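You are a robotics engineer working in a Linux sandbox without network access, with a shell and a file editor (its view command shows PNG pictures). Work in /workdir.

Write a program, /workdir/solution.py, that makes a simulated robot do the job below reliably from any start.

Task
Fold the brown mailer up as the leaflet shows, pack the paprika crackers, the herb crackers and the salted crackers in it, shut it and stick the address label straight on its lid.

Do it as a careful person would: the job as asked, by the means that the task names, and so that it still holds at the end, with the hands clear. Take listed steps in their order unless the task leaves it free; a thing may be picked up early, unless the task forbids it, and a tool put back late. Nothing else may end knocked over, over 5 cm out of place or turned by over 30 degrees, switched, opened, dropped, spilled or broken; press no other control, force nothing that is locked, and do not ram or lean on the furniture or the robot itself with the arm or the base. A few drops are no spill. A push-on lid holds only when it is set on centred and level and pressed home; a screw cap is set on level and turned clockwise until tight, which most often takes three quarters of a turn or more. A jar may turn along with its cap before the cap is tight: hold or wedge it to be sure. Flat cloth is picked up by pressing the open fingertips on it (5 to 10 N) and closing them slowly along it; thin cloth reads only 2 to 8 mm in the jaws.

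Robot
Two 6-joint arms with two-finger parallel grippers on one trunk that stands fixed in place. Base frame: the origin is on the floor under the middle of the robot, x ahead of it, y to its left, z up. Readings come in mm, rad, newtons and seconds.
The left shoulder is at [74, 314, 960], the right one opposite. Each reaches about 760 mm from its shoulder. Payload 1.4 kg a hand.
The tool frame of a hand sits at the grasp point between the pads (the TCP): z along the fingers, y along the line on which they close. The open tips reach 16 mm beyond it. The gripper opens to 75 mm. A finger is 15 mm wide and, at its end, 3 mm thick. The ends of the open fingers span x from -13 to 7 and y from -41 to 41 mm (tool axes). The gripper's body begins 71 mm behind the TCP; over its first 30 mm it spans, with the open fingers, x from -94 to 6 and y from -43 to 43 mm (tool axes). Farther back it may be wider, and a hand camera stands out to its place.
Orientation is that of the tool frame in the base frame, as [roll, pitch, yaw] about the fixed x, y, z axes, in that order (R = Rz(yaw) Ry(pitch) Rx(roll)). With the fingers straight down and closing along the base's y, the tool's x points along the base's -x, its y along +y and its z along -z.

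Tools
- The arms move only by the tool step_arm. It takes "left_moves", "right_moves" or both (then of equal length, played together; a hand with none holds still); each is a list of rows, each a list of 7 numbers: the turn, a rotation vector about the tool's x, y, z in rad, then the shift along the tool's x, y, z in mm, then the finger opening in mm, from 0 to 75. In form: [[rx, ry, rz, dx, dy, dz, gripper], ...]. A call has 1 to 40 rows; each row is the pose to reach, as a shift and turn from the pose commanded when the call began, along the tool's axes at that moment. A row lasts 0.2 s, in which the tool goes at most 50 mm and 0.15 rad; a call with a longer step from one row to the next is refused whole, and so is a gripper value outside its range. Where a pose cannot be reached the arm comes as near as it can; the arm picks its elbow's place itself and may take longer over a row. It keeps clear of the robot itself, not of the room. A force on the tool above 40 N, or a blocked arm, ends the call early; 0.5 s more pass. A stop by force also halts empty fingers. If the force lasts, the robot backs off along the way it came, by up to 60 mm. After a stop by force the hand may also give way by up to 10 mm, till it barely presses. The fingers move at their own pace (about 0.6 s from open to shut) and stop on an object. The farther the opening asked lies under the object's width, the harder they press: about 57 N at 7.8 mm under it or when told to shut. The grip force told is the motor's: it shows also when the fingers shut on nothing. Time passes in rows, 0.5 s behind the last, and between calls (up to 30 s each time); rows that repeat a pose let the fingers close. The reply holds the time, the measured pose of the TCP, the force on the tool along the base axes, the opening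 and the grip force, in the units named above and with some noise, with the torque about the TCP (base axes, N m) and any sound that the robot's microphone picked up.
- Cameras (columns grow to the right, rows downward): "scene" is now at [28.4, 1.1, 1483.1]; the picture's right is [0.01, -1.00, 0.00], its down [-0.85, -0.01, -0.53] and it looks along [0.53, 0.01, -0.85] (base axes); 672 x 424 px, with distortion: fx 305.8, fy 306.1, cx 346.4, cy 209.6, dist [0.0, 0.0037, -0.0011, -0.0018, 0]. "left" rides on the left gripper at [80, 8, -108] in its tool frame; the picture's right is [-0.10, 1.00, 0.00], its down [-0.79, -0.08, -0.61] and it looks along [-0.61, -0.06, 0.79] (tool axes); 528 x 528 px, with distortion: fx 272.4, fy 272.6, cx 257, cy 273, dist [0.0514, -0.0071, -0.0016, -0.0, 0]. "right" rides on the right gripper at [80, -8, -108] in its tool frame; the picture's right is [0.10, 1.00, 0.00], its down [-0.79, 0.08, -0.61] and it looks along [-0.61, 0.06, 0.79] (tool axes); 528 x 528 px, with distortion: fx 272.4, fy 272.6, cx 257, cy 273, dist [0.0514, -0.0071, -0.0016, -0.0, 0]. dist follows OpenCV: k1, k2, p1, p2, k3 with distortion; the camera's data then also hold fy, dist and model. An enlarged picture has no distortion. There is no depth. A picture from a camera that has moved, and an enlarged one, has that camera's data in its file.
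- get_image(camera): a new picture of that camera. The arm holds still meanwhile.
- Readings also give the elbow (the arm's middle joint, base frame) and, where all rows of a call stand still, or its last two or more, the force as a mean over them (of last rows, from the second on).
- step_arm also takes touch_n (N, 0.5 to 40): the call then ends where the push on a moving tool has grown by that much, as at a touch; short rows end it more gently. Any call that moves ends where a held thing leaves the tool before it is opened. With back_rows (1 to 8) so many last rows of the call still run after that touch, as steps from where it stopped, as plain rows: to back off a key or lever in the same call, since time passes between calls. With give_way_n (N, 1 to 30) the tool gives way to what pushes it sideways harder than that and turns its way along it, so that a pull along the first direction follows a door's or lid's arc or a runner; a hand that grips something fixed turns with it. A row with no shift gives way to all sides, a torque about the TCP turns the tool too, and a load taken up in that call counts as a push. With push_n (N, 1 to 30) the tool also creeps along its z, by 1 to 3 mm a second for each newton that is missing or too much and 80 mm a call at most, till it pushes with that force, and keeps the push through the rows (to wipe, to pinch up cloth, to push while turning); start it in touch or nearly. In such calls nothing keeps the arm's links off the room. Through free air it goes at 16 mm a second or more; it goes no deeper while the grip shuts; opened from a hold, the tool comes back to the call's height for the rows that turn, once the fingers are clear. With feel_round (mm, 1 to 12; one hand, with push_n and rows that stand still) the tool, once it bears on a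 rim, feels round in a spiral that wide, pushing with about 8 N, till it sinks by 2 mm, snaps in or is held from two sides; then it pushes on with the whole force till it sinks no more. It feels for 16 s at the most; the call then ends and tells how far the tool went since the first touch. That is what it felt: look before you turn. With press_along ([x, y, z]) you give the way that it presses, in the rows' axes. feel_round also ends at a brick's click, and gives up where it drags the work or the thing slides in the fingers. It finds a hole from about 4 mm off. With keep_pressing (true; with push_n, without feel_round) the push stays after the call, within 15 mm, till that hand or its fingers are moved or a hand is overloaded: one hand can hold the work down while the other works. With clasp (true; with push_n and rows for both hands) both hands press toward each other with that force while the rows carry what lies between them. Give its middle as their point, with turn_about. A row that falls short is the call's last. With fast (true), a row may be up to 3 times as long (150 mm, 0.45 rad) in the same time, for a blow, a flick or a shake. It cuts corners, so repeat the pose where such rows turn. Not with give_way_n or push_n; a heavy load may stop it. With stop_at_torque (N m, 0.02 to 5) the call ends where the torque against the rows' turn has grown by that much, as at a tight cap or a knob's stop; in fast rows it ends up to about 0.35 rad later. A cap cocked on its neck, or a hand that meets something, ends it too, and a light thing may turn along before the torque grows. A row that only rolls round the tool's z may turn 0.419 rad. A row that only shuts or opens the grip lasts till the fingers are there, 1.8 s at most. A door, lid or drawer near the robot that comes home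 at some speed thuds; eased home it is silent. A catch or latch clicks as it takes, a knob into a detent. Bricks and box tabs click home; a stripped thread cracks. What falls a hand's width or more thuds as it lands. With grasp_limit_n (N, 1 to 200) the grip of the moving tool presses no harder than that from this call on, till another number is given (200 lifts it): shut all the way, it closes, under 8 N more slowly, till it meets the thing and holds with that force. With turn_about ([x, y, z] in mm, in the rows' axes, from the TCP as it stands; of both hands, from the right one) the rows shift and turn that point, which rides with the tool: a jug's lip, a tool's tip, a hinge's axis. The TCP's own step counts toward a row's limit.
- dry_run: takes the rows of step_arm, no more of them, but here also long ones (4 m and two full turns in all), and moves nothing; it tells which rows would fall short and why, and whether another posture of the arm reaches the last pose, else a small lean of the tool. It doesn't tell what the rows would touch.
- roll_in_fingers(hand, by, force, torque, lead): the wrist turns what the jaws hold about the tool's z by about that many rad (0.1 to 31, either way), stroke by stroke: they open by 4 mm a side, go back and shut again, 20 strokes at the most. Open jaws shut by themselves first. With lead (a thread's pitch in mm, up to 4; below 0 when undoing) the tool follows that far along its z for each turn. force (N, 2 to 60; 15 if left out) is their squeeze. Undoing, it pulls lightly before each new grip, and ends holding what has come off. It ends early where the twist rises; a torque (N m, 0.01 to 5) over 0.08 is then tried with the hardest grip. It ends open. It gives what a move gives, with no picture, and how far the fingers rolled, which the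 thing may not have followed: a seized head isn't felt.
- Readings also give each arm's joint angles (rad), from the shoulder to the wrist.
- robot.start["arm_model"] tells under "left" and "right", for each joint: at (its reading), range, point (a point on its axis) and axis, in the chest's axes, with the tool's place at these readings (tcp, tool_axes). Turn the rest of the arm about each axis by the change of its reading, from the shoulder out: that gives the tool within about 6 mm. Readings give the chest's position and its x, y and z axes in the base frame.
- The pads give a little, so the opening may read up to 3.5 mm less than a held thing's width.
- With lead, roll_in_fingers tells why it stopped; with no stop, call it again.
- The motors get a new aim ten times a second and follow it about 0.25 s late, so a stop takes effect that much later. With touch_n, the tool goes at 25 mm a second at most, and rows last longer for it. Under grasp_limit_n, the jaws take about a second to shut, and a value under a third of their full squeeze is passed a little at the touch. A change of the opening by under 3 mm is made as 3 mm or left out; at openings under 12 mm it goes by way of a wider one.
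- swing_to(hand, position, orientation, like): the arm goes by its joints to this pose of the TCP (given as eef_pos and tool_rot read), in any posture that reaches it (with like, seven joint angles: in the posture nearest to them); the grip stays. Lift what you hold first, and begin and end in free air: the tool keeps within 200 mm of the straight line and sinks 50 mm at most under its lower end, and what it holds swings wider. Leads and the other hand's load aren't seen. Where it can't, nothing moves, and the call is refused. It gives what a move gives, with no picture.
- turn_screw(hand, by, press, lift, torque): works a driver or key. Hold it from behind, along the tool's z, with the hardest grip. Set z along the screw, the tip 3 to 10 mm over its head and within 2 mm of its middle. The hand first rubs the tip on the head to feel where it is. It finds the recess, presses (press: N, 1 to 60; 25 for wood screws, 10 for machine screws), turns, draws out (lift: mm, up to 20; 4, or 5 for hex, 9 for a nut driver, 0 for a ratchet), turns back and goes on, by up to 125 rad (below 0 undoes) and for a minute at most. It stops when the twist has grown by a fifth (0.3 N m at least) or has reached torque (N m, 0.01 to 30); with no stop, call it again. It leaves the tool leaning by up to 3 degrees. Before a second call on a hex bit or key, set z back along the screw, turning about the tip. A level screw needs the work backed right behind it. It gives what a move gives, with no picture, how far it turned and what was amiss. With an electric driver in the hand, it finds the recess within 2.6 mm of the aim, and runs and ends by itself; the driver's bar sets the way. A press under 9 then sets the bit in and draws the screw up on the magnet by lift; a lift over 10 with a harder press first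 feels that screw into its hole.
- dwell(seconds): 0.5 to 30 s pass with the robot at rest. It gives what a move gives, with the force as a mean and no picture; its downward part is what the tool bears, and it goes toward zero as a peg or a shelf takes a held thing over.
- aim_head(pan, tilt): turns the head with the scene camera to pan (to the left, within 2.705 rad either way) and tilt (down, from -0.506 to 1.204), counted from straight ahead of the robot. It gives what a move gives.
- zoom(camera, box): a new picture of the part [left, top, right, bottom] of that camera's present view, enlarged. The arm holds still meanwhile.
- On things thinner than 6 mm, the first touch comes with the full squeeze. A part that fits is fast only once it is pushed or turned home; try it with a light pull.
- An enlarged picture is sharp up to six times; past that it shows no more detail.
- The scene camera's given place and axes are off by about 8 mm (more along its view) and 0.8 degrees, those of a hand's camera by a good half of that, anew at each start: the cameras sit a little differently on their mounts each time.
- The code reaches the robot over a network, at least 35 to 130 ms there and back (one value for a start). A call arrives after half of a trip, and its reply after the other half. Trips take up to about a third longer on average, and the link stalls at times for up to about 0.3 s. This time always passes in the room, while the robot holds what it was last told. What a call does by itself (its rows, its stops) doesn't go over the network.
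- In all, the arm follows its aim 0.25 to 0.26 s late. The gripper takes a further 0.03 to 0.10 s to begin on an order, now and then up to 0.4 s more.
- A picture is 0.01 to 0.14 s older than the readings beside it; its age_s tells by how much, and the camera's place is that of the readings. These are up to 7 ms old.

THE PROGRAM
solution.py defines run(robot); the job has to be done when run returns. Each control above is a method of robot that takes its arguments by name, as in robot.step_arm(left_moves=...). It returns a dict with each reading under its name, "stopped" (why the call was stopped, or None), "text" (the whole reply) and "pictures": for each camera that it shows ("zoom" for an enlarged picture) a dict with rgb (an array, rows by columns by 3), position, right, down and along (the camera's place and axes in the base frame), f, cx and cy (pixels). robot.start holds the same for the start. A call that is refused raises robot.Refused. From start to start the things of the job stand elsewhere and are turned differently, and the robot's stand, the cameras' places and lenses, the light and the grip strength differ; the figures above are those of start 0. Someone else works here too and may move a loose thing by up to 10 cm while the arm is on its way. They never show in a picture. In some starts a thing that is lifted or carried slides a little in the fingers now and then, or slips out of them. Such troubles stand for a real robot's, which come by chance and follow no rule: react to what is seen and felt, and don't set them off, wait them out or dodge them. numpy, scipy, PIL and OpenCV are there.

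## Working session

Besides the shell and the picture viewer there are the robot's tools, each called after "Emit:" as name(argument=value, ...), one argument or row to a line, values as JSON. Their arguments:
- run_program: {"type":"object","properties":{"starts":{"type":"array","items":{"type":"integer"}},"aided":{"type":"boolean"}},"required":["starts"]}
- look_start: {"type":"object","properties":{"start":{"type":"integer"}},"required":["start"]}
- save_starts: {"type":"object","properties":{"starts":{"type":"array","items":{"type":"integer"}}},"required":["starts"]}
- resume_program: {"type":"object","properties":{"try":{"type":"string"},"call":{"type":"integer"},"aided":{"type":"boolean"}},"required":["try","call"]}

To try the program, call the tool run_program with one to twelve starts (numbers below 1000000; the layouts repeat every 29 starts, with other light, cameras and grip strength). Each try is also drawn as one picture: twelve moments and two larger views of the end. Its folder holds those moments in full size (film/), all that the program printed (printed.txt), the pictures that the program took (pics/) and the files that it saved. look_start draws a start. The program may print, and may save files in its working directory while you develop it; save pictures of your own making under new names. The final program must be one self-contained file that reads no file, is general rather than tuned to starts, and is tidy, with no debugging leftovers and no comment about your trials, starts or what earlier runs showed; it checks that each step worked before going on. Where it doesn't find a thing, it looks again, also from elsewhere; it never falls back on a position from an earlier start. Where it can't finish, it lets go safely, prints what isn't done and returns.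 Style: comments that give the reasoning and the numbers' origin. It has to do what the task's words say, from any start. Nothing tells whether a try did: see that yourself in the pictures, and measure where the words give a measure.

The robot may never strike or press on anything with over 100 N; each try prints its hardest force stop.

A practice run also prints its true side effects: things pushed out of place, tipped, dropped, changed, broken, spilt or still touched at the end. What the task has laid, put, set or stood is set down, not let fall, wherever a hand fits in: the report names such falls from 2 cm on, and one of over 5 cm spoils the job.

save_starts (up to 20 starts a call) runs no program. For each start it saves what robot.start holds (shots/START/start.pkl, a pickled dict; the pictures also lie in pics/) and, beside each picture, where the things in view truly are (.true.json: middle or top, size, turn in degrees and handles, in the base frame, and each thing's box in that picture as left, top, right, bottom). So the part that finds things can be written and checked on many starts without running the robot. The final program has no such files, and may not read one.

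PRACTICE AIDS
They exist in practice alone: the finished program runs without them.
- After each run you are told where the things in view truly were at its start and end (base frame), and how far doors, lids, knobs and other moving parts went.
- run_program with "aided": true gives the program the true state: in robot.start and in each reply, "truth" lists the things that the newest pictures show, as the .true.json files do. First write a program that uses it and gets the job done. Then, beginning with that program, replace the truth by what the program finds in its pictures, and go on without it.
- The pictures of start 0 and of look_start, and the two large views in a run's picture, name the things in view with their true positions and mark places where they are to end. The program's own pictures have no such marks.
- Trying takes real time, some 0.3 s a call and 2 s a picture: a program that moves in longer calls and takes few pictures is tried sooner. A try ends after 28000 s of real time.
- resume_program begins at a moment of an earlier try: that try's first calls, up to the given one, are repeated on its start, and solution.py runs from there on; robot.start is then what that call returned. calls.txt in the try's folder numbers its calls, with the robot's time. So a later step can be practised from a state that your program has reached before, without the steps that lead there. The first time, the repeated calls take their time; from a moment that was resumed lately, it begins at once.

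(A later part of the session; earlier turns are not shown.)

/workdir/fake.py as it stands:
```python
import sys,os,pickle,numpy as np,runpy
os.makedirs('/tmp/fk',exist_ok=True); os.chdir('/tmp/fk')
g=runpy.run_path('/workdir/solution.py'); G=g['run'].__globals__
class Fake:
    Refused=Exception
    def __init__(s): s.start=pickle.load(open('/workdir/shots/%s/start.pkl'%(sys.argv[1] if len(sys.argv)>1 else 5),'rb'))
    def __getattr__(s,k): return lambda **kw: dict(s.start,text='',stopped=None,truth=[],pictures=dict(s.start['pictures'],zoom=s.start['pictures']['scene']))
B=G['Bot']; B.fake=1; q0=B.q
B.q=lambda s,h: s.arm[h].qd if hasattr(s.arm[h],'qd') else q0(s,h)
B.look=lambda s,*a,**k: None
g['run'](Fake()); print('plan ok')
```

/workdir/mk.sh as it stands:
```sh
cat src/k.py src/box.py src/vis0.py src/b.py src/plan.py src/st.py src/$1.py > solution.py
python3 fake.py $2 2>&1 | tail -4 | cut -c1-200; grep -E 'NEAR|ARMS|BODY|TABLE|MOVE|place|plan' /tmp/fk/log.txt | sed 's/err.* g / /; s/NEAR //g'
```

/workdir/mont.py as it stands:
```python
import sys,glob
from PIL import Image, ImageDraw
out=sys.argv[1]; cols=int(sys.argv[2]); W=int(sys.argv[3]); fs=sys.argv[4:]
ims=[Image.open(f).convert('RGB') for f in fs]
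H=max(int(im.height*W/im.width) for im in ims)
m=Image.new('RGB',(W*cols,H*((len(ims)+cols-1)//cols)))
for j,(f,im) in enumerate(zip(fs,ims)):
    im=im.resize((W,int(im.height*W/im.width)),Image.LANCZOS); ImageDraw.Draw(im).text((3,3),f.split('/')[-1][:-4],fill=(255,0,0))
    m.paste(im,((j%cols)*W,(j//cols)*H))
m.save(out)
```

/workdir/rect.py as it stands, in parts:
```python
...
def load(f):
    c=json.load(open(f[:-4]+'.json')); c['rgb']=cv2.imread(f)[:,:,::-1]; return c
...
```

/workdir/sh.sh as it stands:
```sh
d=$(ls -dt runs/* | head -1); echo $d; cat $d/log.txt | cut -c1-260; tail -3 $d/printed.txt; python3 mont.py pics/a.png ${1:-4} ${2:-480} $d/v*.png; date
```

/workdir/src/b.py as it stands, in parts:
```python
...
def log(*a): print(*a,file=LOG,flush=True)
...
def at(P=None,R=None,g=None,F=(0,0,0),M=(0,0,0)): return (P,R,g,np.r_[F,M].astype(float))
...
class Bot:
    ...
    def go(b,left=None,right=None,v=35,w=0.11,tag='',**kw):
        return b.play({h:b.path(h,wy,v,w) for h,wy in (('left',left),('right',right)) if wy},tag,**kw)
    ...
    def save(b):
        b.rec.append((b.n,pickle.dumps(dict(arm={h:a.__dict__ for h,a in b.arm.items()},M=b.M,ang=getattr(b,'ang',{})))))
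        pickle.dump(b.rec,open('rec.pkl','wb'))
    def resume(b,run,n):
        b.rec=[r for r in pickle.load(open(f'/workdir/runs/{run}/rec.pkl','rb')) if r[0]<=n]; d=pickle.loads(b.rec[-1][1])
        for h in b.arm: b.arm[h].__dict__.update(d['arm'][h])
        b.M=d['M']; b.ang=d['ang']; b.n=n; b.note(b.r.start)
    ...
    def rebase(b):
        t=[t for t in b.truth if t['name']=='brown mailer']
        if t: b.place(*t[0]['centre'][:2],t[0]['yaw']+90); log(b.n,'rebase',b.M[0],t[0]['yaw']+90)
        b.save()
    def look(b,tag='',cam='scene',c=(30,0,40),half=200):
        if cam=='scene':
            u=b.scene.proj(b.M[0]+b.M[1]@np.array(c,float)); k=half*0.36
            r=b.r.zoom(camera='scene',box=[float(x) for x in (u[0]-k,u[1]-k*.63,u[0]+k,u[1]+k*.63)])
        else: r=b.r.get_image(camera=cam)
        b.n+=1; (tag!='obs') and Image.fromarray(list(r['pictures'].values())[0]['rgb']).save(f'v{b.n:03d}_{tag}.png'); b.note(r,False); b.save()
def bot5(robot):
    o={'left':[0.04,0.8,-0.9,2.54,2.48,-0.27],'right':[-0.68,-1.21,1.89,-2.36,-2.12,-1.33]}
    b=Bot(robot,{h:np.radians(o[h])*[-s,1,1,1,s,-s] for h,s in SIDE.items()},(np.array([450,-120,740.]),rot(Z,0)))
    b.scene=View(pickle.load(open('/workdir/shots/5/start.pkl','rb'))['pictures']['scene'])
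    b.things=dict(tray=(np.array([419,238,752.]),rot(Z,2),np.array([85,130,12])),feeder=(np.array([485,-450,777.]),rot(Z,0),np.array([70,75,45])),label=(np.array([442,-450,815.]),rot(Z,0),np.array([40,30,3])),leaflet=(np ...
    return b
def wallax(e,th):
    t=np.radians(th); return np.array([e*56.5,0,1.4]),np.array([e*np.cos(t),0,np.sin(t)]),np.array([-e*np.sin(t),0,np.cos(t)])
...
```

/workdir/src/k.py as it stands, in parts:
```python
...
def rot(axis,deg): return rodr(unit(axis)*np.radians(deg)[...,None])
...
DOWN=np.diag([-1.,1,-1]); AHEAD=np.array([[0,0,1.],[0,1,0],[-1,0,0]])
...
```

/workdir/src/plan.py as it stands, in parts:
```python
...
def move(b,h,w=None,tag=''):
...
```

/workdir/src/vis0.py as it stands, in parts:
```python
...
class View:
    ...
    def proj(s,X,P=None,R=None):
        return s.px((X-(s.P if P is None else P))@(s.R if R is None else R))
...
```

View /workdir/pics/a.png

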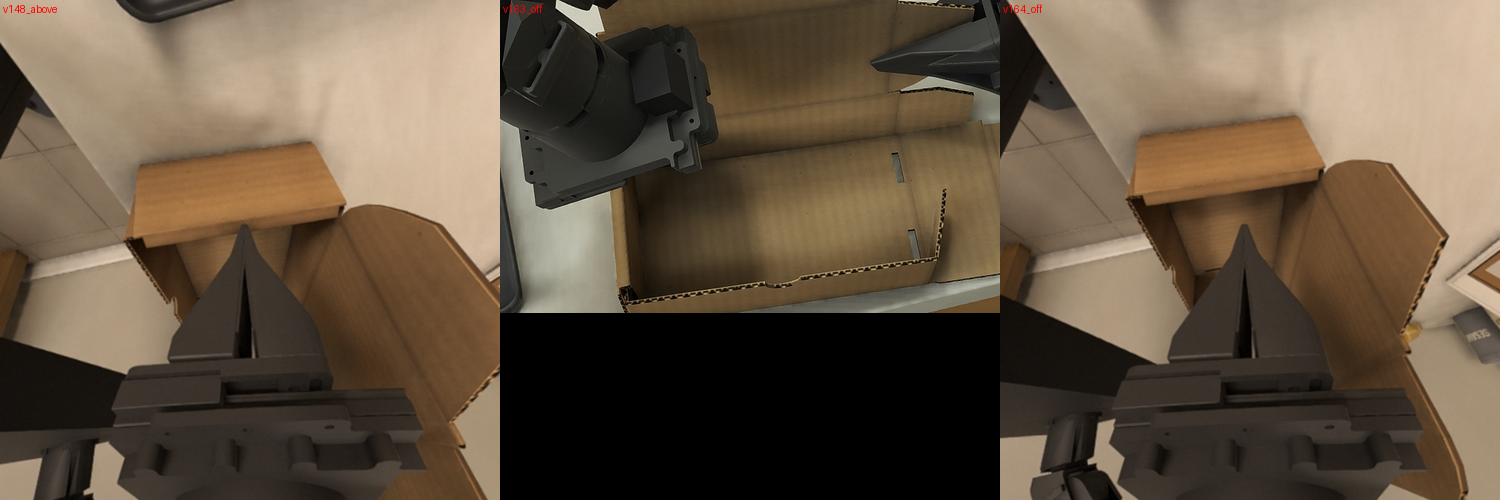

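```bash
cd /workdir; grep -il -E 'click|sound|heard' runs/*/*.txt | head; tail -22 runs/053_start5/calls.txt | cut -c1-200; tail -5 runs/054_start5/printed.txt; python3 - <<'E'
import pickle
d=pickle.load(open('shots/5/start.pkl','rb')); print(d.keys()); print(d['text'][:1500])
E
```

```text
125 261.1 s step_arm
126 261.1 s get_image
127 264.4 s step_arm
128 264.5 s get_image
129 266.6 s step_arm
130 266.7 s get_image
131 268.6 s step_arm
132 268.7 s get_image
133 270.6 s step_arm
134 270.6 s get_image
135 272.6 s step_arm
136 272.7 s get_image
137 276.2 s step_arm
138 276.3 s get_image
139 277.9 s step_arm
140 277.9 s get_image
141 279.6 s step_arm
142 279.6 s get_image
143 281.0 s step_arm
144 281.1 s get_image
145 282.7 s step_arm
146 282.8 s get_image
dict_keys(['stopped', 'text', 'time', 'left_eef_pos', 'left_tool_rot', 'left_ft_force', 'left_moment', 'left_grip_width', 'left_finger_force', 'left_joint angles', 'left_elbow', 'right_eef_pos', 'right_tool_rot', 'right_ft_force', 'right_moment', 'right_grip_width', 'right_finger_force', 'right_joint angles', 'right_elbow', 'chest position', 'chest axes', 'head pan, tilt', 'pictures', 'arm_model'])
time: 0.0
left_eef_pos: [266.1, 454.8, 994.6]
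left_tool_rot: [3.131, -0.002, -3.14]
left_ft_force: [0.0, -0.3, 1.0]
left_moment: [-0.01, 0.0, -0.02]
left_grip_width: 75.0
left_finger_force: 0.0
left_joint angles: [-0.548, 0.082, 0.0, 1.682, 1.374, 1.581, -0.546]
left_elbow: [95.2, 321.9, 1222.9]
right_eef_pos: [349.6, -183.1, 956.6]
right_tool_rot: [-3.135, 0.0, -3.141]
right_ft_force: [-0.1, -0.2, 0.5]
right_moment: [-0.03, -0.01, -0.03]
right_grip_width: 75.0
right_finger_force: 0.0
right_joint angles: [0.34, 0.316, 0.0, 1.55, 1.278, 1.578, 0.339]
right_elbow: [156.0, -265.9, 1211.1]
chest position: [0.0, -0.1, 960.0]
chest axes: [[1.0, 0.0, 0.0], [0.0, 1.0, 0.0], [0.0, 0.0, 1.0]]
head pan, tilt: [-0.248, 1.044]
```

```bash
cd /workdir; cat > src/e19.py <<'E'
def show(b,h='left'):
    b.look('obs',cam=h); log({k:b.ang[k] for k in ('fw','bw','low','lwt','liw')})
def run(robot):
    b=bot5(robot); b.resume('053_start5',146); b.rebase()
    b.go(left=[at([-5,94,85])]); R=rot(X,35)@rot(Y,-15)@rot(Z,-90)@DOWN
    move(b,'left'); 
    u=b.scene.proj(b.M[0]+b.M[1]@np.array([0,90,20.])); r=robot.zoom(camera='scene',box=[u[0]-36,u[1]-30,u[0]+36,u[1]+30]); Image.fromarray(r['pictures']['zoom']['rgb']).save('v001.png'); b.n+=1
    R=rot(Y,-20)@rot(Z,90)@DOWN
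    move(b,'left',at([0,85,95],R,0)); b.look('inside',cam='left')
    r=robot.zoom(camera='left',box=[130,130,400,400]); Image.fromarray(r['pictures']['zoom']['rgb']).save('v002.png'); b.n+=1
    b.go(left=[at([0,87,68],R,0)]); b.go(left=[at([0,87,59])],v=3,tag='touch'); show(b)
    for F in (5,10,15,20):
        b.go(left=[at([0,87,59],F=[0,0,-F])]*3,v=3,tag='press%d'%F); show(b)
    b.look('press',cam='left')
    b.go(left=[at([0,87,62])]*2+[at([0,87,100])],v=15,tag='off'); show(b)
E
bash mk.sh e19 | head -3
```

```text
  File "/workdir/solution.py", line 147, in solve
    if sl<0.01: raise RuntimeError(f'unreachable {h} {P} {np.degrees(q)}')
                ^^^^^^^^^^^^^^^^^^^^^^^^^^^^^^^^^^^^^^^^^^^^^^^^^^^^^^^^^^
```

```bash
cd /workdir; sed -i 's/R=rot(Y,-20)@rot(Z,90)@DOWN/R=rot(X,8)@rot(Y,-20)@rot(Z,-90)@DOWN/' src/e19.py; bash mk.sh e19 | head -3
```

```text
plan ok
154 touch t=0 l  75.0 l:low 4@1 l:lwt -1@2 l:liw -1@2
155 press5 t=0 l  75.0 l:low 4@0 l:lwt -1@0 l:liw -1@0
```

Emit:
resume_program(
  try="053_start5",
  call=146,
  aided=true,
)

```text
start 5: the program ran to its end; ended at 303 s after 21 calls; force stops 0; side effects: mailer lid is still touched; mailer right dust is still touched; picture: runs/055_start5/film.png
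truly, at the start (base frame, mm): brown mailer middle [450.0, -120.0, 741.0], turned -90.0 degrees; paprika crackers middle [415.0, 313.0, 753.0], turned -174.0 degrees; brown mailer inside top [454.0, -120.0, 743.0], turned -90.0 degrees; herb crackers middle [419.0, 238.0, 753.0], turned 179.0 degrees; salted crackers middle [422.0, 163.0, 753.0], turned -175.0 degrees; address label middle [442.0, -450.0, 815.0], turned -90.0 degrees; brown mailer right front ear middle [366.0, -240.0, 741.0], turned to -0.0 degrees (shut 90.0, open 0.0); brown mailer front wall middle [365.0, -120.0, 741.0], turned to 0.0 degrees (shut 90.0, open 0.0); brown mailer right outer wall middle [450.0, -248.0, 741.0], turned to -0.0 degrees (shut 90.0, open 0.0); brown mailer right wall top middle [450.0, -280.0, 741.0], turned to 0.0 degrees (shut 90.0, open 0.0); brown mailer right inner wall middle [450.0, -312.0, 741.0], turned to 0.0 degrees (shut 90.0, open 0.0); brown mailer left front ear middle [366.0, 0.0, 741.0], turned to -0.0 degrees (shut 90.0, open 0.0); brown mailer right back ear middle [534.0, -240.0, 741.0], turned to 0.0 degrees (shut 90.0, open 0.0); brown mailer back wall middle [536.0, -120.0, 741.0], turned to -0.0 degrees (shut 90.0, open 0.0); brown mailer left outer wall middle [450.0, 8.0, 741.0], turned to -0.0 degrees (shut 90.0, open 0.0); brown mailer left wall top middle [450.0, 40.0, 741.0], turned to 0.0 degrees (shut 90.0, open 0.0)
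truly, at the end (base frame, mm): brown mailer middle [361.0, -64.0, 742.0], turned -95.0 degrees; paprika crackers middle [415.0, 313.0, 753.0], turned -175.0 degrees; brown mailer inside top [365.0, -64.0, 743.0], turned -95.0 degrees; herb crackers middle [419.0, 238.0, 753.0], turned 178.0 degrees; salted crackers middle [447.0, 159.0, 753.0], turned 176.0 degrees; address label middle [442.0, -450.0, 815.0], turned -90.0 degrees; brown mailer right lid wing middle [408.0, -177.0, 856.0], turned to -0.7 degrees (shut 90.0, open 0.0); brown mailer left wall top middle [369.0, 31.0, 801.0], turned to 69.7 degrees (shut 90.0, open 0.0); brown mailer left lid wing middle [428.0, 39.0, 855.0], turned to 0.4 degrees (shut 90.0, open 0.0); brown mailer left inner wall middle [369.0, 27.0, 773.0], turned to 107.9 degrees (shut 90.0, open 0.0); brown mailer right back ear middle [407.0, -188.0, 769.0], turned to -0.8 degrees (shut 90.0, open 0.0); brown mailer left outer wall middle [369.0, 34.0, 771.0], turned to 89.8 degrees (shut 90.0, open 0.0); brown mailer left front ear middle [334.0, 34.0, 772.0], turned to 89.5 degrees (shut 90.0, open 0.0); brown mailer lid middle [418.0, -69.0, 855.0], turned to 0.8 degrees (shut 90.0, open 0.0); brown mailer left back ear middle [401.0, 28.0, 770.0], turned to 89.5 degrees (shut 90.0, open 0.0); brown mailer back wall middle [417.0, -69.0, 771.0], turned to 89.1 degrees (shut 90.0, open 0.0)
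truly, parts that move: brown mailer right front ear turns from 90 (shut) to 0 (open) degrees: -0 at the start, -0 to 71.3 on the way, 71.3 at the end; brown mailer front wall turns from 90 (shut) to 0 (open) degrees: 0 at the start, 0 to 82.6 on the way, 82.6 at the end; brown mailer right outer wall turns from 90 (shut) to 0 (open) degrees: -0 at the start, -0 to 0.6 on the way, 0.6 at the end; brown mailer right wall top turns from 90 (shut) to 0 (open) degrees: 0 at the start, 0 to 1 on the way, 1 at the end; brown mailer right inner wall turns from 90 (shut) to 0 (open) degrees: 0 at the start, 0 to 1.1 on the way, 1.1 at the end; brown mailer left front ear turns from 90 (shut) to 0 (open) degrees: -0 at the start, -0 to 89.5 on the way, 89.5 at the end; brown mailer right back ear turns from 90 (shut) to 0 (open) degrees: 0 at the start, -0.9 to 0 on the way, -0.8 at the end; brown mailer back wall turns from 90 (shut) to 0 (open) degrees: -0 at the start, -0 to 89.2 on the way, 89.1 at the end
```

```bash
cd /workdir; bash sh.sh 2 700 | grep -v '^   ' | cut -c1-200
```

```text
runs/055_start5
146 rebase [361. -64. 740.] -5.0
155 touch t=295 l err [-0.6  0.2  3.1] [ 0.  -0.1 -0.2] F [ 0 -1  0] M [4 1 3] g 0.0
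{'fw': 82.6, 'bw': 89.1, 'low': 89.8, 'lwt': 69.7, 'liw': 108.1}
157 press5 t=296 l err [-0.9 -0.8  0.1] [-0.2  0.2 -0.2] F [-1 -1  7] M [7 4 5] g 0.0
{'fw': 82.6, 'bw': 89.1, 'low': 89.8, 'lwt': 69.7, 'liw': 108.1}
159 press10 t=298 l err [-1.6 -1.2 -1.2] [-0.2  0.5 -0.3] F [ 0 -1 10] M [10 -3  3] g 0.0
{'fw': 82.6, 'bw': 89.1, 'low': 89.8, 'lwt': 69.7, 'liw': 108.0}
161 press15 t=299 l err [-2.1 -1.5 -2.4] [-0.3  0.6 -0.4] F [ 0 -3 17] M [14 -4  2] g 0.0
{'fw': 82.6, 'bw': 89.1, 'low': 89.8, 'lwt': 69.8, 'liw': 107.9}
163 press20 t=300 l err [-2.7 -1.6 -3.7] [ 0.1  0.7 -0.4] F [-1 -2 21] M [16 -8 -3] g 0.0
{'fw': 82.6, 'bw': 89.1, 'low': 89.8, 'lwt': 69.9, 'liw': 107.9}
166 off t=303 l err [ 0.8  0.4 -0.1] [ 0.6 -0.2 -0.3] F [0 0 0] M [-7 -3  1] g 0.0
{'fw': 82.6, 'bw': 89.1, 'low': 89.8, 'lwt': 69.7, 'liw': 107.9}
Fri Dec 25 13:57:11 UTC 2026
```

View /workdir/pics/a.png

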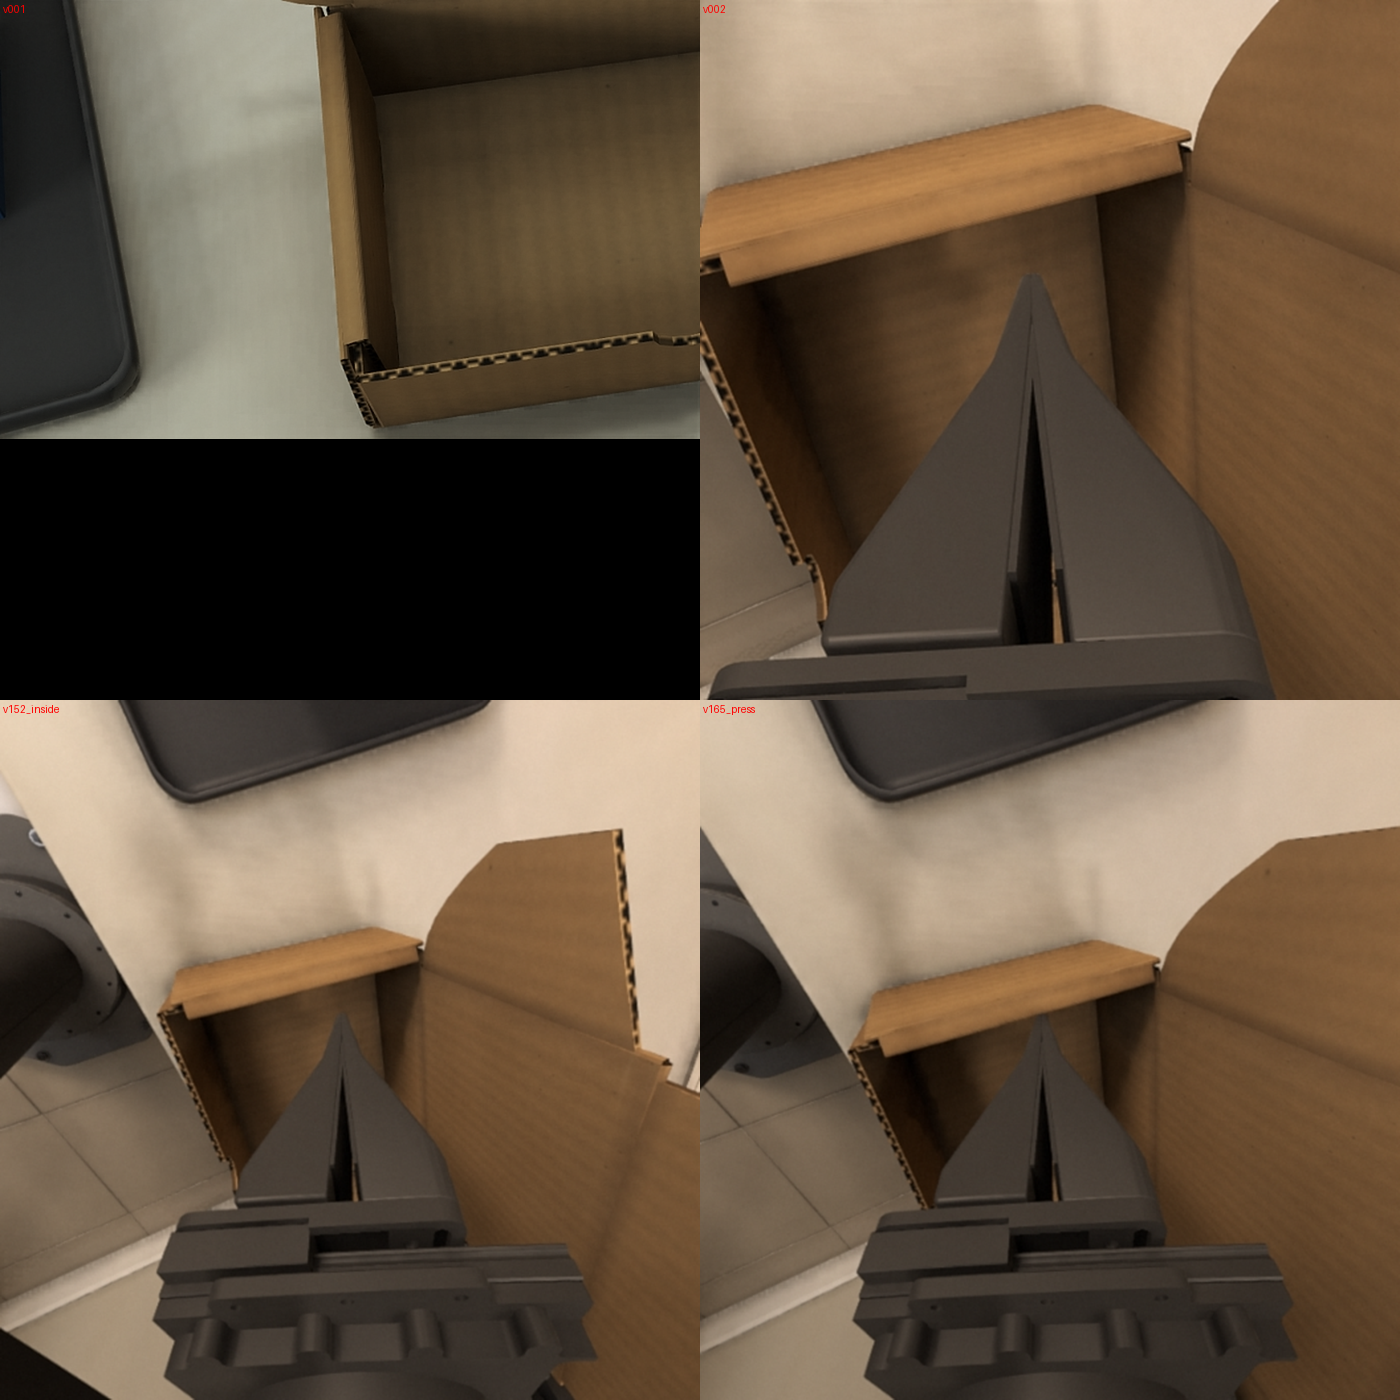

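```bash
cd /workdir; cat > src/e19.py <<'E'
def show(b,h='left'):
    b.look('obs',cam=h); log({k:b.ang[k] for k in ('fw','bw','low','lwt','liw')})
def run(robot):
    b=bot5(robot); b.resume('053_start5',146); b.rebase(); s=1
    b.go(left=[at([-5,94,85])]); R=rot(X,-s*25)@rot(Y,-15)@rot(Z,-s*90)@DOWN
    def w(th,off=4.5,up=0,f=0):
        o,r,n=wallax(-1,th); return at(o+44*r-off*n+s*70*Y+up*Z,R,0,f*X)
    move(b,'left',w(70,10,50)); b.go(left=[w(70,10)],v=12)
    for f in (1,3,5): b.go(left=[w(90,f=f)]*3,v=5,tag='nudge'); show(b)
    b.go(left=[w(80),w(70,10),w(70,10,50)],v=8,tag='off'); show(b)
    R=rot(X,8)@rot(Y,-20)@rot(Z,-90)@DOWN
    b.go(left=[at([0,89,80],R,0),at([0,89,68],R,0)]); b.go(left=[at([0,89,59])],v=3,tag='touch'); show(b)
    for F in (5,10,20):
        b.go(left=[at([0,89,59],F=[0,0,-F])]*3,v=3,tag='press%d'%F); show(b)
    b.go(left=[at([0,89,62])]*2+[at([0,89,100])],v=15,tag='off'); show(b)
E
bash mk.sh e19 | head -1
```

```text
plan ok
```

Emit:
resume_program(
  try="053_start5",
  call=146,
  aided=true,
)

```text
start 5: the program ran to its end; ended at 308 s after 23 calls; force stops 0; side effects: mailer lid is still touched; mailer right dust is still touched; picture: runs/056_start5/film.png
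truly, at the start (base frame, mm): brown mailer middle [450.0, -120.0, 741.0], turned -90.0 degrees; paprika crackers middle [415.0, 313.0, 753.0], turned -174.0 degrees; brown mailer inside top [454.0, -120.0, 743.0], turned -90.0 degrees; herb crackers middle [419.0, 238.0, 753.0], turned 179.0 degrees; salted crackers middle [422.0, 163.0, 753.0], turned -175.0 degrees; address label middle [442.0, -450.0, 815.0], turned -90.0 degrees; brown mailer right front ear middle [366.0, -240.0, 741.0], turned to -0.0 degrees (shut 90.0, open 0.0); brown mailer front wall middle [365.0, -120.0, 741.0], turned to 0.0 degrees (shut 90.0, open 0.0); brown mailer right outer wall middle [450.0, -248.0, 741.0], turned to -0.0 degrees (shut 90.0, open 0.0); brown mailer right wall top middle [450.0, -280.0, 741.0], turned to 0.0 degrees (shut 90.0, open 0.0); brown mailer right inner wall middle [450.0, -312.0, 741.0], turned to 0.0 degrees (shut 90.0, open 0.0); brown mailer left front ear middle [366.0, 0.0, 741.0], turned to -0.0 degrees (shut 90.0, open 0.0); brown mailer right back ear middle [534.0, -240.0, 741.0], turned to 0.0 degrees (shut 90.0, open 0.0); brown mailer back wall middle [536.0, -120.0, 741.0], turned to -0.0 degrees (shut 90.0, open 0.0); brown mailer left outer wall middle [450.0, 8.0, 741.0], turned to -0.0 degrees (shut 90.0, open 0.0); brown mailer left wall top middle [450.0, 40.0, 741.0], turned to 0.0 degrees (shut 90.0, open 0.0)
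truly, at the end (base frame, mm): brown mailer middle [366.0, -65.0, 742.0], turned -96.0 degrees; paprika crackers middle [415.0, 313.0, 753.0], turned -175.0 degrees; brown mailer inside top [370.0, -66.0, 743.0], turned -96.0 degrees; herb crackers middle [419.0, 238.0, 753.0], turned 178.0 degrees; salted crackers middle [447.0, 159.0, 753.0], turned 176.0 degrees; address label middle [442.0, -450.0, 815.0], turned -90.0 degrees; brown mailer right lid wing middle [411.0, -178.0, 856.0], turned to -0.9 degrees (shut 90.0, open 0.0); brown mailer left wall top middle [376.0, 30.0, 801.0], turned to 69.9 degrees (shut 90.0, open 0.0); brown mailer left lid wing middle [432.0, 37.0, 855.0], turned to 0.4 degrees (shut 90.0, open 0.0); brown mailer left inner wall middle [375.0, 25.0, 773.0], turned to 107.3 degrees (shut 90.0, open 0.0); brown mailer right back ear middle [410.0, -190.0, 770.0], turned to -0.8 degrees (shut 90.0, open 0.0); brown mailer left outer wall middle [376.0, 33.0, 771.0], turned to 89.7 degrees (shut 90.0, open 0.0); brown mailer left front ear middle [345.0, 32.0, 769.0], turned to 89.5 degrees (shut 90.0, open 0.0); brown mailer lid middle [421.0, -71.0, 855.0], turned to -0.1 degrees (shut 90.0, open 0.0); brown mailer left back ear middle [407.0, 26.0, 769.0], turned to 89.5 degrees (shut 90.0, open 0.0); brown mailer back wall middle [422.0, -71.0, 771.0], turned to 90.7 degrees (shut 90.0, open 0.0)
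truly, parts that move: brown mailer right front ear turns from 90 (shut) to 0 (open) degrees: -0 at the start, -0 to 71.3 on the way, 71.3 at the end; brown mailer front wall turns from 90 (shut) to 0 (open) degrees: 0 at the start, 0 to 91.4 on the way, 91.1 at the end; brown mailer right outer wall turns from 90 (shut) to 0 (open) degrees: -0 at the start, -0 to -0 on the way, -0 at the end; brown mailer right wall top turns from 90 (shut) to 0 (open) degrees: 0 at the start, 0 to 0 on the way, 0 at the end; brown mailer right inner wall turns from 90 (shut) to 0 (open) degrees: 0 at the start, 0 to 0 on the way, 0 at the end; brown mailer left front ear turns from 90 (shut) to 0 (open) degrees: -0 at the start, -0 to 89.5 on the way, 89.5 at the end; brown mailer right back ear turns from 90 (shut) to 0 (open) degrees: 0 at the start, -0.9 to 0 on the way, -0.8 at the end; brown mailer back wall turns from 90 (shut) to 0 (open) degrees: -0 at the start, -0 to 90.9 on the way, 90.7 at the end
```

```bash
cd /workdir; d=$(ls -dt runs/* | head -1); grep -v '^   ' $d/log.txt | cut -c1-200
```

```text
146 rebase [361. -64. 740.] -5.0
151 nudge t=293 l err [-0.7  0.8 -2.8] [ 0.2  0.6 -0.2] F [-1  0  0] M [-2  0  1] g 0.0
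{'fw': 86.5, 'bw': 89.4, 'low': 89.8, 'lwt': 69.7, 'liw': 108.3}
153 nudge t=294 l err [ 6.2  1.5 -0.5] [ 0.3 -0.7  0.3] F [-2  1  1] M [-1  6 -1] g 0.0
{'fw': 90.1, 'bw': 90.8, 'low': 89.8, 'lwt': 69.7, 'liw': 108.2}
155 nudge t=295 l err [13.2  1.2  2.4] [ 0.1 -2.3  0.9] F [-2  1  0] M [ 5  5 -1] g 0.0
{'fw': 91.4, 'bw': 90.8, 'low': 89.8, 'lwt': 69.6, 'liw': 108.2}
157 off t=298 l err [-0.3 -0.2  0.2] [ 0.1 -0.1 -0.1] F [ 1  0 -1] M [-1  2 -1] g 0.0
{'fw': 91.4, 'bw': 90.9, 'low': 89.8, 'lwt': 69.6, 'liw': 108.0}
160 touch t=301 l err [0.1 0.1 3.7] [ 0.2 -0.2 -0. ] F [0 0 3] M [ 0  2 -1] g 0.0
{'fw': 91.3, 'bw': 90.9, 'low': 89.8, 'lwt': 69.7, 'liw': 107.8}
162 press5 t=303 l err [-0.7  0.2  2.2] [ 0.4 -0.2 -0.1] F [ 0 -1  7] M [ 3 -5 -2] g 0.0
{'fw': 91.3, 'bw': 90.9, 'low': 89.7, 'lwt': 69.9, 'liw': 107.5}
164 press10 t=304 l err [-1.  -0.1  0.6] [ 0.5 -0.2 -0.2] F [ 0 -1 12] M [ 5 -5  1] g 0.0
{'fw': 91.3, 'bw': 90.9, 'low': 89.7, 'lwt': 70.3, 'liw': 107.1}
166 press20 t=306 l err [-1.7  0.3 -1.5] [ 0.5  0.1 -0.3] F [ 0 -1 21] M [ 12 -10  -1] g 0.0
{'fw': 91.1, 'bw': 90.9, 'low': 89.7, 'lwt': 70.5, 'liw': 106.8}
168 off t=308 l err [0.6 1.6 0.8] [ 0.6 -0.2 -0.3] F [ 1  0 -1] M [ 0 -4  0] g 0.0
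{'fw': 91.1, 'bw': 90.7, 'low': 89.7, 'lwt': 69.9, 'liw': 107.3}
```

```bash
cd /workdir; cat > src/e19.py <<'E'
def show(b,h='left'):
    f=b.last[h+'_finger_force']; b.look('obs',cam=h); log({k:b.ang[k] for k in ('fw','bw','low','lwt','liw')},f)
def run(robot):
    b=bot5(robot); b.resume('052_start5',134); P=lambda y,z: np.array([-5,y,z])
    b.go(left=[at(P(94,20),g=0)]*6,tag='lim',grasp_limit_n=7); show(b)
    for z,F in ((17,4),(14,8),(11,12),(8,16)):
        b.go(left=[at(P(94,z),F=[0,0,-F],g=0)]*3,v=3,tag='drag%d'%F); show(b)
    b.go(left=[at(P(94,12))]*3,v=3,tag='rest'); show(b)
    b.go(left=[at(g=17)]*4,tag='17',grasp_limit_n=200); show(b)
    b.go(left=[at(g=40)]*4,tag='40'); show(b)
E
bash mk.sh e19 | head -1
```

```text
plan ok
```

Emit:
resume_program(
  try="052_start5",
  call=134,
  aided=true,
)

```text
start 5: the program ran to its end; ended at 284 s after 16 calls; force stops 0; side effects: mailer lid is still touched; mailer right dust is still touched; picture: runs/057_start5/film.png
truly, at the start (base frame, mm): brown mailer middle [450.0, -120.0, 741.0], turned -90.0 degrees; paprika crackers middle [415.0, 313.0, 753.0], turned -174.0 degrees; brown mailer inside top [454.0, -120.0, 743.0], turned -90.0 degrees; herb crackers middle [419.0, 238.0, 753.0], turned 179.0 degrees; salted crackers middle [422.0, 163.0, 753.0], turned -175.0 degrees; address label middle [442.0, -450.0, 815.0], turned -90.0 degrees; brown mailer right front ear middle [366.0, -240.0, 741.0], turned to -0.0 degrees (shut 90.0, open 0.0); brown mailer front wall middle [365.0, -120.0, 741.0], turned to 0.0 degrees (shut 90.0, open 0.0); brown mailer right outer wall middle [450.0, -248.0, 741.0], turned to -0.0 degrees (shut 90.0, open 0.0); brown mailer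 right wall top middle [450.0, -280.0, 741.0], turned to 0.0 degrees (shut 90.0, open 0.0); brown mailer right inner wall middle [450.0, -312.0, 741.0], turned to 0.0 degrees (shut 90.0, open 0.0); brown mailer left front ear middle [366.0, 0.0, 741.0], turned to -0.0 degrees (shut 90.0, open 0.0); brown mailer right back ear middle [534.0, -240.0, 741.0], turned to 0.0 degrees (shut 90.0, open 0.0); brown mailer back wall middle [536.0, -120.0, 741.0], turned to -0.0 degrees (shut 90.0, open 0.0); brown mailer left outer wall middle [450.0, 8.0, 741.0], turned to -0.0 degrees (shut 90.0, open 0.0); brown mailer left wall top middle [450.0, 40.0, 741.0], turned to 0.0 degrees (shut 90.0, open 0.0)
truly, at the end (base frame, mm): brown mailer middle [362.0, -64.0, 742.0], turned -96.0 degrees; paprika crackers middle [415.0, 313.0, 753.0], turned -175.0 degrees; brown mailer inside top [366.0, -64.0, 743.0], turned -96.0 degrees; herb crackers middle [419.0, 238.0, 753.0], turned 178.0 degrees; salted crackers middle [447.0, 159.0, 753.0], turned 176.0 degrees; address label middle [442.0, -450.0, 815.0], turned -90.0 degrees; brown mailer left inner wall middle [371.0, 27.0, 773.0], turned to 102.5 degrees (shut 90.0, open 0.0); brown mailer left outer wall middle [372.0, 34.0, 771.0], turned to 89.7 degrees (shut 90.0, open 0.0); brown mailer right lid wing middle [409.0, -177.0, 855.0], turned to -1.4 degrees (shut 90.0, open 0.0); brown mailer left wall top middle [372.0, 31.0, 800.0], turned to 76.6 degrees (shut 90.0, open 0.0); brown mailer left front ear middle [337.0, 34.0, 772.0], turned to 89.5 degrees (shut 90.0, open 0.0); brown mailer left back ear middle [404.0, 28.0, 769.0], turned to 89.5 degrees (shut 90.0, open 0.0); brown mailer right back ear middle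 [407.0, -189.0, 769.0], turned to -0.9 degrees (shut 90.0, open 0.0); brown mailer lid middle [419.0, -69.0, 854.0], turned to 1.0 degrees (shut 90.0, open 0.0); brown mailer left lid wing middle [429.0, 38.0, 855.0], turned to 0.4 degrees (shut 90.0, open 0.0); brown mailer front wall middle [303.0, -58.0, 770.0], turned to 83.3 degrees (shut 90.0, open 0.0)
truly, parts that move: brown mailer right front ear turns from 90 (shut) to 0 (open) degrees: -0 at the start, -0 to -0 on the way, -0 at the end; brown mailer front wall turns from 90 (shut) to 0 (open) degrees: 0 at the start, 0 to 84.7 on the way, 83.3 at the end; brown mailer right outer wall turns from 90 (shut) to 0 (open) degrees: -0 at the start, -0 to -0 on the way, -0 at the end; brown mailer right wall top turns from 90 (shut) to 0 (open) degrees: 0 at the start, 0 to 0 on the way, 0 at the end; brown mailer right inner wall turns from 90 (shut) to 0 (open) degrees: 0 at the start, 0 to 0 on the way, 0 at the end; brown mailer left front ear turns from 90 (shut) to 0 (open) degrees: -0 at the start, -0 to 89.7 on the way, 89.5 at the end; brown mailer right back ear turns from 90 (shut) to 0 (open) degrees: 0 at the start, -0.9 to 0 on the way, -0.9 at the end; brown mailer back wall turns from 90 (shut) to 0 (open) degrees: -0 at the start, -0 to -0 on the way, -0 at the end
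```

```bash
cd /workdir; d=$(ls -dt runs/* | head -1); grep -v '^   ' $d/log.txt | cut -c1-200
```

```text
135 lim t=273 l err [-0.3 -0.5  2.2] [-0.2  0.2  0.2] F [-1 -1 -3] M [4 3 9] g 8.8
{'fw': 84.2, 'bw': 89.3, 'low': 90.0, 'lwt': 70.2, 'liw': 109.8} 20.8
137 drag4 t=274 l err [-1.3 -0.2  2.6] [-0.2  0.3  0.1] F [-2  1  9] M [7 4 6] g 8.8
{'fw': 84.1, 'bw': 89.3, 'low': 90.0, 'lwt': 70.3, 'liw': 109.8} 21.3
139 drag8 t=276 l err [-2.1 -0.1  4.4] [-0.1  0.6  0.1] F [-2 -1 13] M [9 8 6] g 8.8
{'fw': 84.1, 'bw': 89.3, 'low': 90.0, 'lwt': 70.5, 'liw': 109.6} 20.9
141 drag12 t=277 l err [-2.8 -0.3  6.5] [ 0.   0.3 -0.1] F [-2  0 17] M [6 2 1] g 8.8
{'fw': 84.1, 'bw': 89.3, 'low': 90.0, 'lwt': 71.5, 'liw': 108.6} 20.5
143 drag16 t=278 l err [-3.5  0.2  7.4] [ 0.3  0.5 -0.2] F [-3  0 23] M [ 5 -1 10] g 8.8
{'fw': 84.1, 'bw': 89.3, 'low': 90.1, 'lwt': 75.8, 'liw': 104.5} 22.2
145 rest t=280 l err [-0.6 -0.9  8.3] [ 0.3 -0.5 -0. ] F [-3  2  2] M [-7 -9  5] g 8.8
{'fw': 84.1, 'bw': 89.3, 'low': 90.1, 'lwt': 76.4, 'liw': 103.9} 22.1
147 17 t=282 l err [ 2.7 -4.3  9.5] [-0.5 -1.1 -0. ] F [0 1 0] M [2 1 0] g 16.9
{'fw': 83.8, 'bw': 89.3, 'low': 89.7, 'lwt': 76.4, 'liw': 102.7} 0.0
149 40 t=284 l err [ 2.7 -4.5  9.5] [-0.5 -1.1 -0. ] F [0 0 1] M [ 4 -2  0] g 39.9
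{'fw': 83.3, 'bw': 89.3, 'low': 89.7, 'lwt': 76.6, 'liw': 102.5} 0.0
```

```bash
cd /workdir; cat > src/e19.py <<'E'
def show(b,h='left'):
    f=b.last[h+'_finger_force']; b.look('obs',cam=h); log({k:b.ang[k] for k in ('fw','bw','low','lwt','liw')},f)
def run(robot):
    b=bot5(robot); b.resume('057_start5',150); b.rebase()
    b.go(left=[at([-5,94,85])]); R=rot(X,8)@rot(Y,-20)@rot(Z,-90)@DOWN
    b.go(left=[at([0,89,80],R,0),at([0,89,68],R,0)]); b.go(left=[at([0,89,59])],v=3,tag='touch'); show(b)
    for F in (5,10,15,20,25):
        b.go(left=[at([0,89,59],F=[0,0,-F])]*3,v=3,tag='press%d'%F); show(b)
    b.go(left=[at([0,89,62])]*2+[at([0,89,100])],v=15,tag='off'); show(b)
E
bash mk.sh e19 | head -1
```

```text
plan ok
```

Emit:
resume_program(
  try="057_start5",
  call=150,
  aided=true,
)

```text
start 5: the program ran to its end; ended at 299 s after 16 calls; force stops 0; side effects: mailer lid is still touched; mailer right dust is still touched; picture: runs/058_start5/film.png
truly, at the start (base frame, mm): brown mailer middle [450.0, -120.0, 741.0], turned -90.0 degrees; paprika crackers middle [415.0, 313.0, 753.0], turned -174.0 degrees; brown mailer inside top [454.0, -120.0, 743.0], turned -90.0 degrees; herb crackers middle [419.0, 238.0, 753.0], turned 179.0 degrees; salted crackers middle [422.0, 163.0, 753.0], turned -175.0 degrees; address label middle [442.0, -450.0, 815.0], turned -90.0 degrees; brown mailer right front ear middle [366.0, -240.0, 741.0], turned to -0.0 degrees (shut 90.0, open 0.0); brown mailer front wall middle [365.0, -120.0, 741.0], turned to 0.0 degrees (shut 90.0, open 0.0); brown mailer right outer wall middle [450.0, -248.0, 741.0], turned to -0.0 degrees (shut 90.0, open 0.0); brown mailer right wall top middle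 [450.0, -280.0, 741.0], turned to 0.0 degrees (shut 90.0, open 0.0); brown mailer right inner wall middle [450.0, -312.0, 741.0], turned to 0.0 degrees (shut 90.0, open 0.0); brown mailer left front ear middle [366.0, 0.0, 741.0], turned to -0.0 degrees (shut 90.0, open 0.0); brown mailer right back ear middle [534.0, -240.0, 741.0], turned to 0.0 degrees (shut 90.0, open 0.0); brown mailer back wall middle [536.0, -120.0, 741.0], turned to -0.0 degrees (shut 90.0, open 0.0); brown mailer left outer wall middle [450.0, 8.0, 741.0], turned to -0.0 degrees (shut 90.0, open 0.0); brown mailer left wall top middle [450.0, 40.0, 741.0], turned to 0.0 degrees (shut 90.0, open 0.0)
truly, at the end (base frame, mm): brown mailer middle [362.0, -64.0, 742.0], turned -96.0 degrees; paprika crackers middle [415.0, 313.0, 753.0], turned -175.0 degrees; brown mailer inside top [366.0, -64.0, 743.0], turned -96.0 degrees; herb crackers middle [419.0, 238.0, 753.0], turned 178.0 degrees; salted crackers middle [447.0, 159.0, 753.0], turned 176.0 degrees; address label middle [442.0, -450.0, 815.0], turned -90.0 degrees; brown mailer right lid wing middle [409.0, -177.0, 855.0], turned to -1.3 degrees (shut 90.0, open 0.0); brown mailer left wall top middle [372.0, 31.0, 799.0], turned to 93.8 degrees (shut 90.0, open 0.0); brown mailer left lid wing middle [429.0, 38.0, 855.0], turned to 0.4 degrees (shut 90.0, open 0.0); brown mailer right back ear middle [407.0, -189.0, 769.0], turned to -0.8 degrees (shut 90.0, open 0.0); brown mailer left inner wall middle [371.0, 27.0, 771.0], turned to 85.5 degrees (shut 90.0, open 0.0); brown mailer left outer wall middle [372.0, 34.0, 771.0], turned to 89.5 degrees (shut 90.0, open 0.0); brown mailer lid middle [419.0, -69.0, 854.0], turned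 to 0.9 degrees (shut 90.0, open 0.0); brown mailer left back ear middle [403.0, 28.0, 769.0], turned to 89.5 degrees (shut 90.0, open 0.0); brown mailer left front ear middle [339.0, 34.0, 770.0], turned to 89.5 degrees (shut 90.0, open 0.0); brown mailer back wall middle [419.0, -69.0, 771.0], turned to 89.5 degrees (shut 90.0, open 0.0)
truly, parts that move: brown mailer right front ear turns from 90 (shut) to 0 (open) degrees: -0 at the start, -0 to -0 on the way, -0 at the end; brown mailer front wall turns from 90 (shut) to 0 (open) degrees: 0 at the start, 0 to 84.7 on the way, 83.3 at the end; brown mailer right outer wall turns from 90 (shut) to 0 (open) degrees: -0 at the start, -0 to -0 on the way, -0 at the end; brown mailer right wall top turns from 90 (shut) to 0 (open) degrees: 0 at the start, 0 to 0 on the way, 0 at the end; brown mailer right inner wall turns from 90 (shut) to 0 (open) degrees: 0 at the start, 0 to 0 on the way, 0 at the end; brown mailer left front ear turns from 90 (shut) to 0 (open) degrees: -0 at the start, -0 to 89.7 on the way, 89.5 at the end; brown mailer right back ear turns from 90 (shut) to 0 (open) degrees: 0 at the start, -0.9 to 0 on the way, -0.8 at the end; brown mailer back wall turns from 90 (shut) to 0 (open) degrees: -0 at the start, -0 to 89.5 on the way, 89.5 at the end
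```

```bash
cd /workdir; d=$(ls -dt runs/* | head -1); grep -v '^   ' $d/log.txt | cut -c1-200
```

```text
150 rebase [362. -64. 740.] -6.0
153 touch t=290 l err [ 1.9 -1.6  3. ] [-0.4 -0.4 -0. ] F [0 0 0] M [ 3 -2  3] g 0.0
{'fw': 83.3, 'bw': 89.4, 'low': 89.6, 'lwt': 76.8, 'liw': 102.3} 40.1
155 press5 t=291 l err [ 0.9 -2.3  1.2] [-0.4 -0.1 -0.2] F [ 1 -1  4] M [ 3  0 -2] g 0.0
{'fw': 83.3, 'bw': 89.4, 'low': 89.6, 'lwt': 80.0, 'liw': 99.1} 39.9
157 press10 t=293 l err [ 0.3 -2.4 -0.3] [-0.4 -0.2 -0.3] F [0 1 9] M [ 3 -4  0] g 0.0 heard: click, click
{'fw': 83.3, 'bw': 89.4, 'low': 89.6, 'lwt': 80.7, 'liw': 98.5} 39.4
159 press15 t=294 l err [-0.1 -1.9 -2.3] [-0.3  0.  -0.4] F [ 0  0 13] M [ 7 -3 -2] g 0.0
{'fw': 83.3, 'bw': 89.4, 'low': 89.6, 'lwt': 87.3, 'liw': 93.1} 40.3
161 press20 t=295 l err [-0.8 -2.6 -3.9] [-0.2  0.1 -0.4] F [ 1  0 17] M [13 -9  0] g 0.0
{'fw': 83.3, 'bw': 89.4, 'low': 89.6, 'lwt': 94.2, 'liw': 86.3} 40.0
163 press25 t=296 l err [-2.5 -2.2 -6. ] [-0.   0.6 -0.5] F [ 1  0 23] M [17 -7  0] g 0.0
{'fw': 83.3, 'bw': 89.5, 'low': 89.6, 'lwt': 94.9, 'liw': 85.5} 39.9
165 off t=299 l err [ 2.7 -0.   5.1] [ 0.1 -0.9 -0.4] F [ 0  0 -1] M [-4  1 -1] g 0.0
{'fw': 83.3, 'bw': 89.5, 'low': 89.5, 'lwt': 93.8, 'liw': 85.5} 40.1
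```

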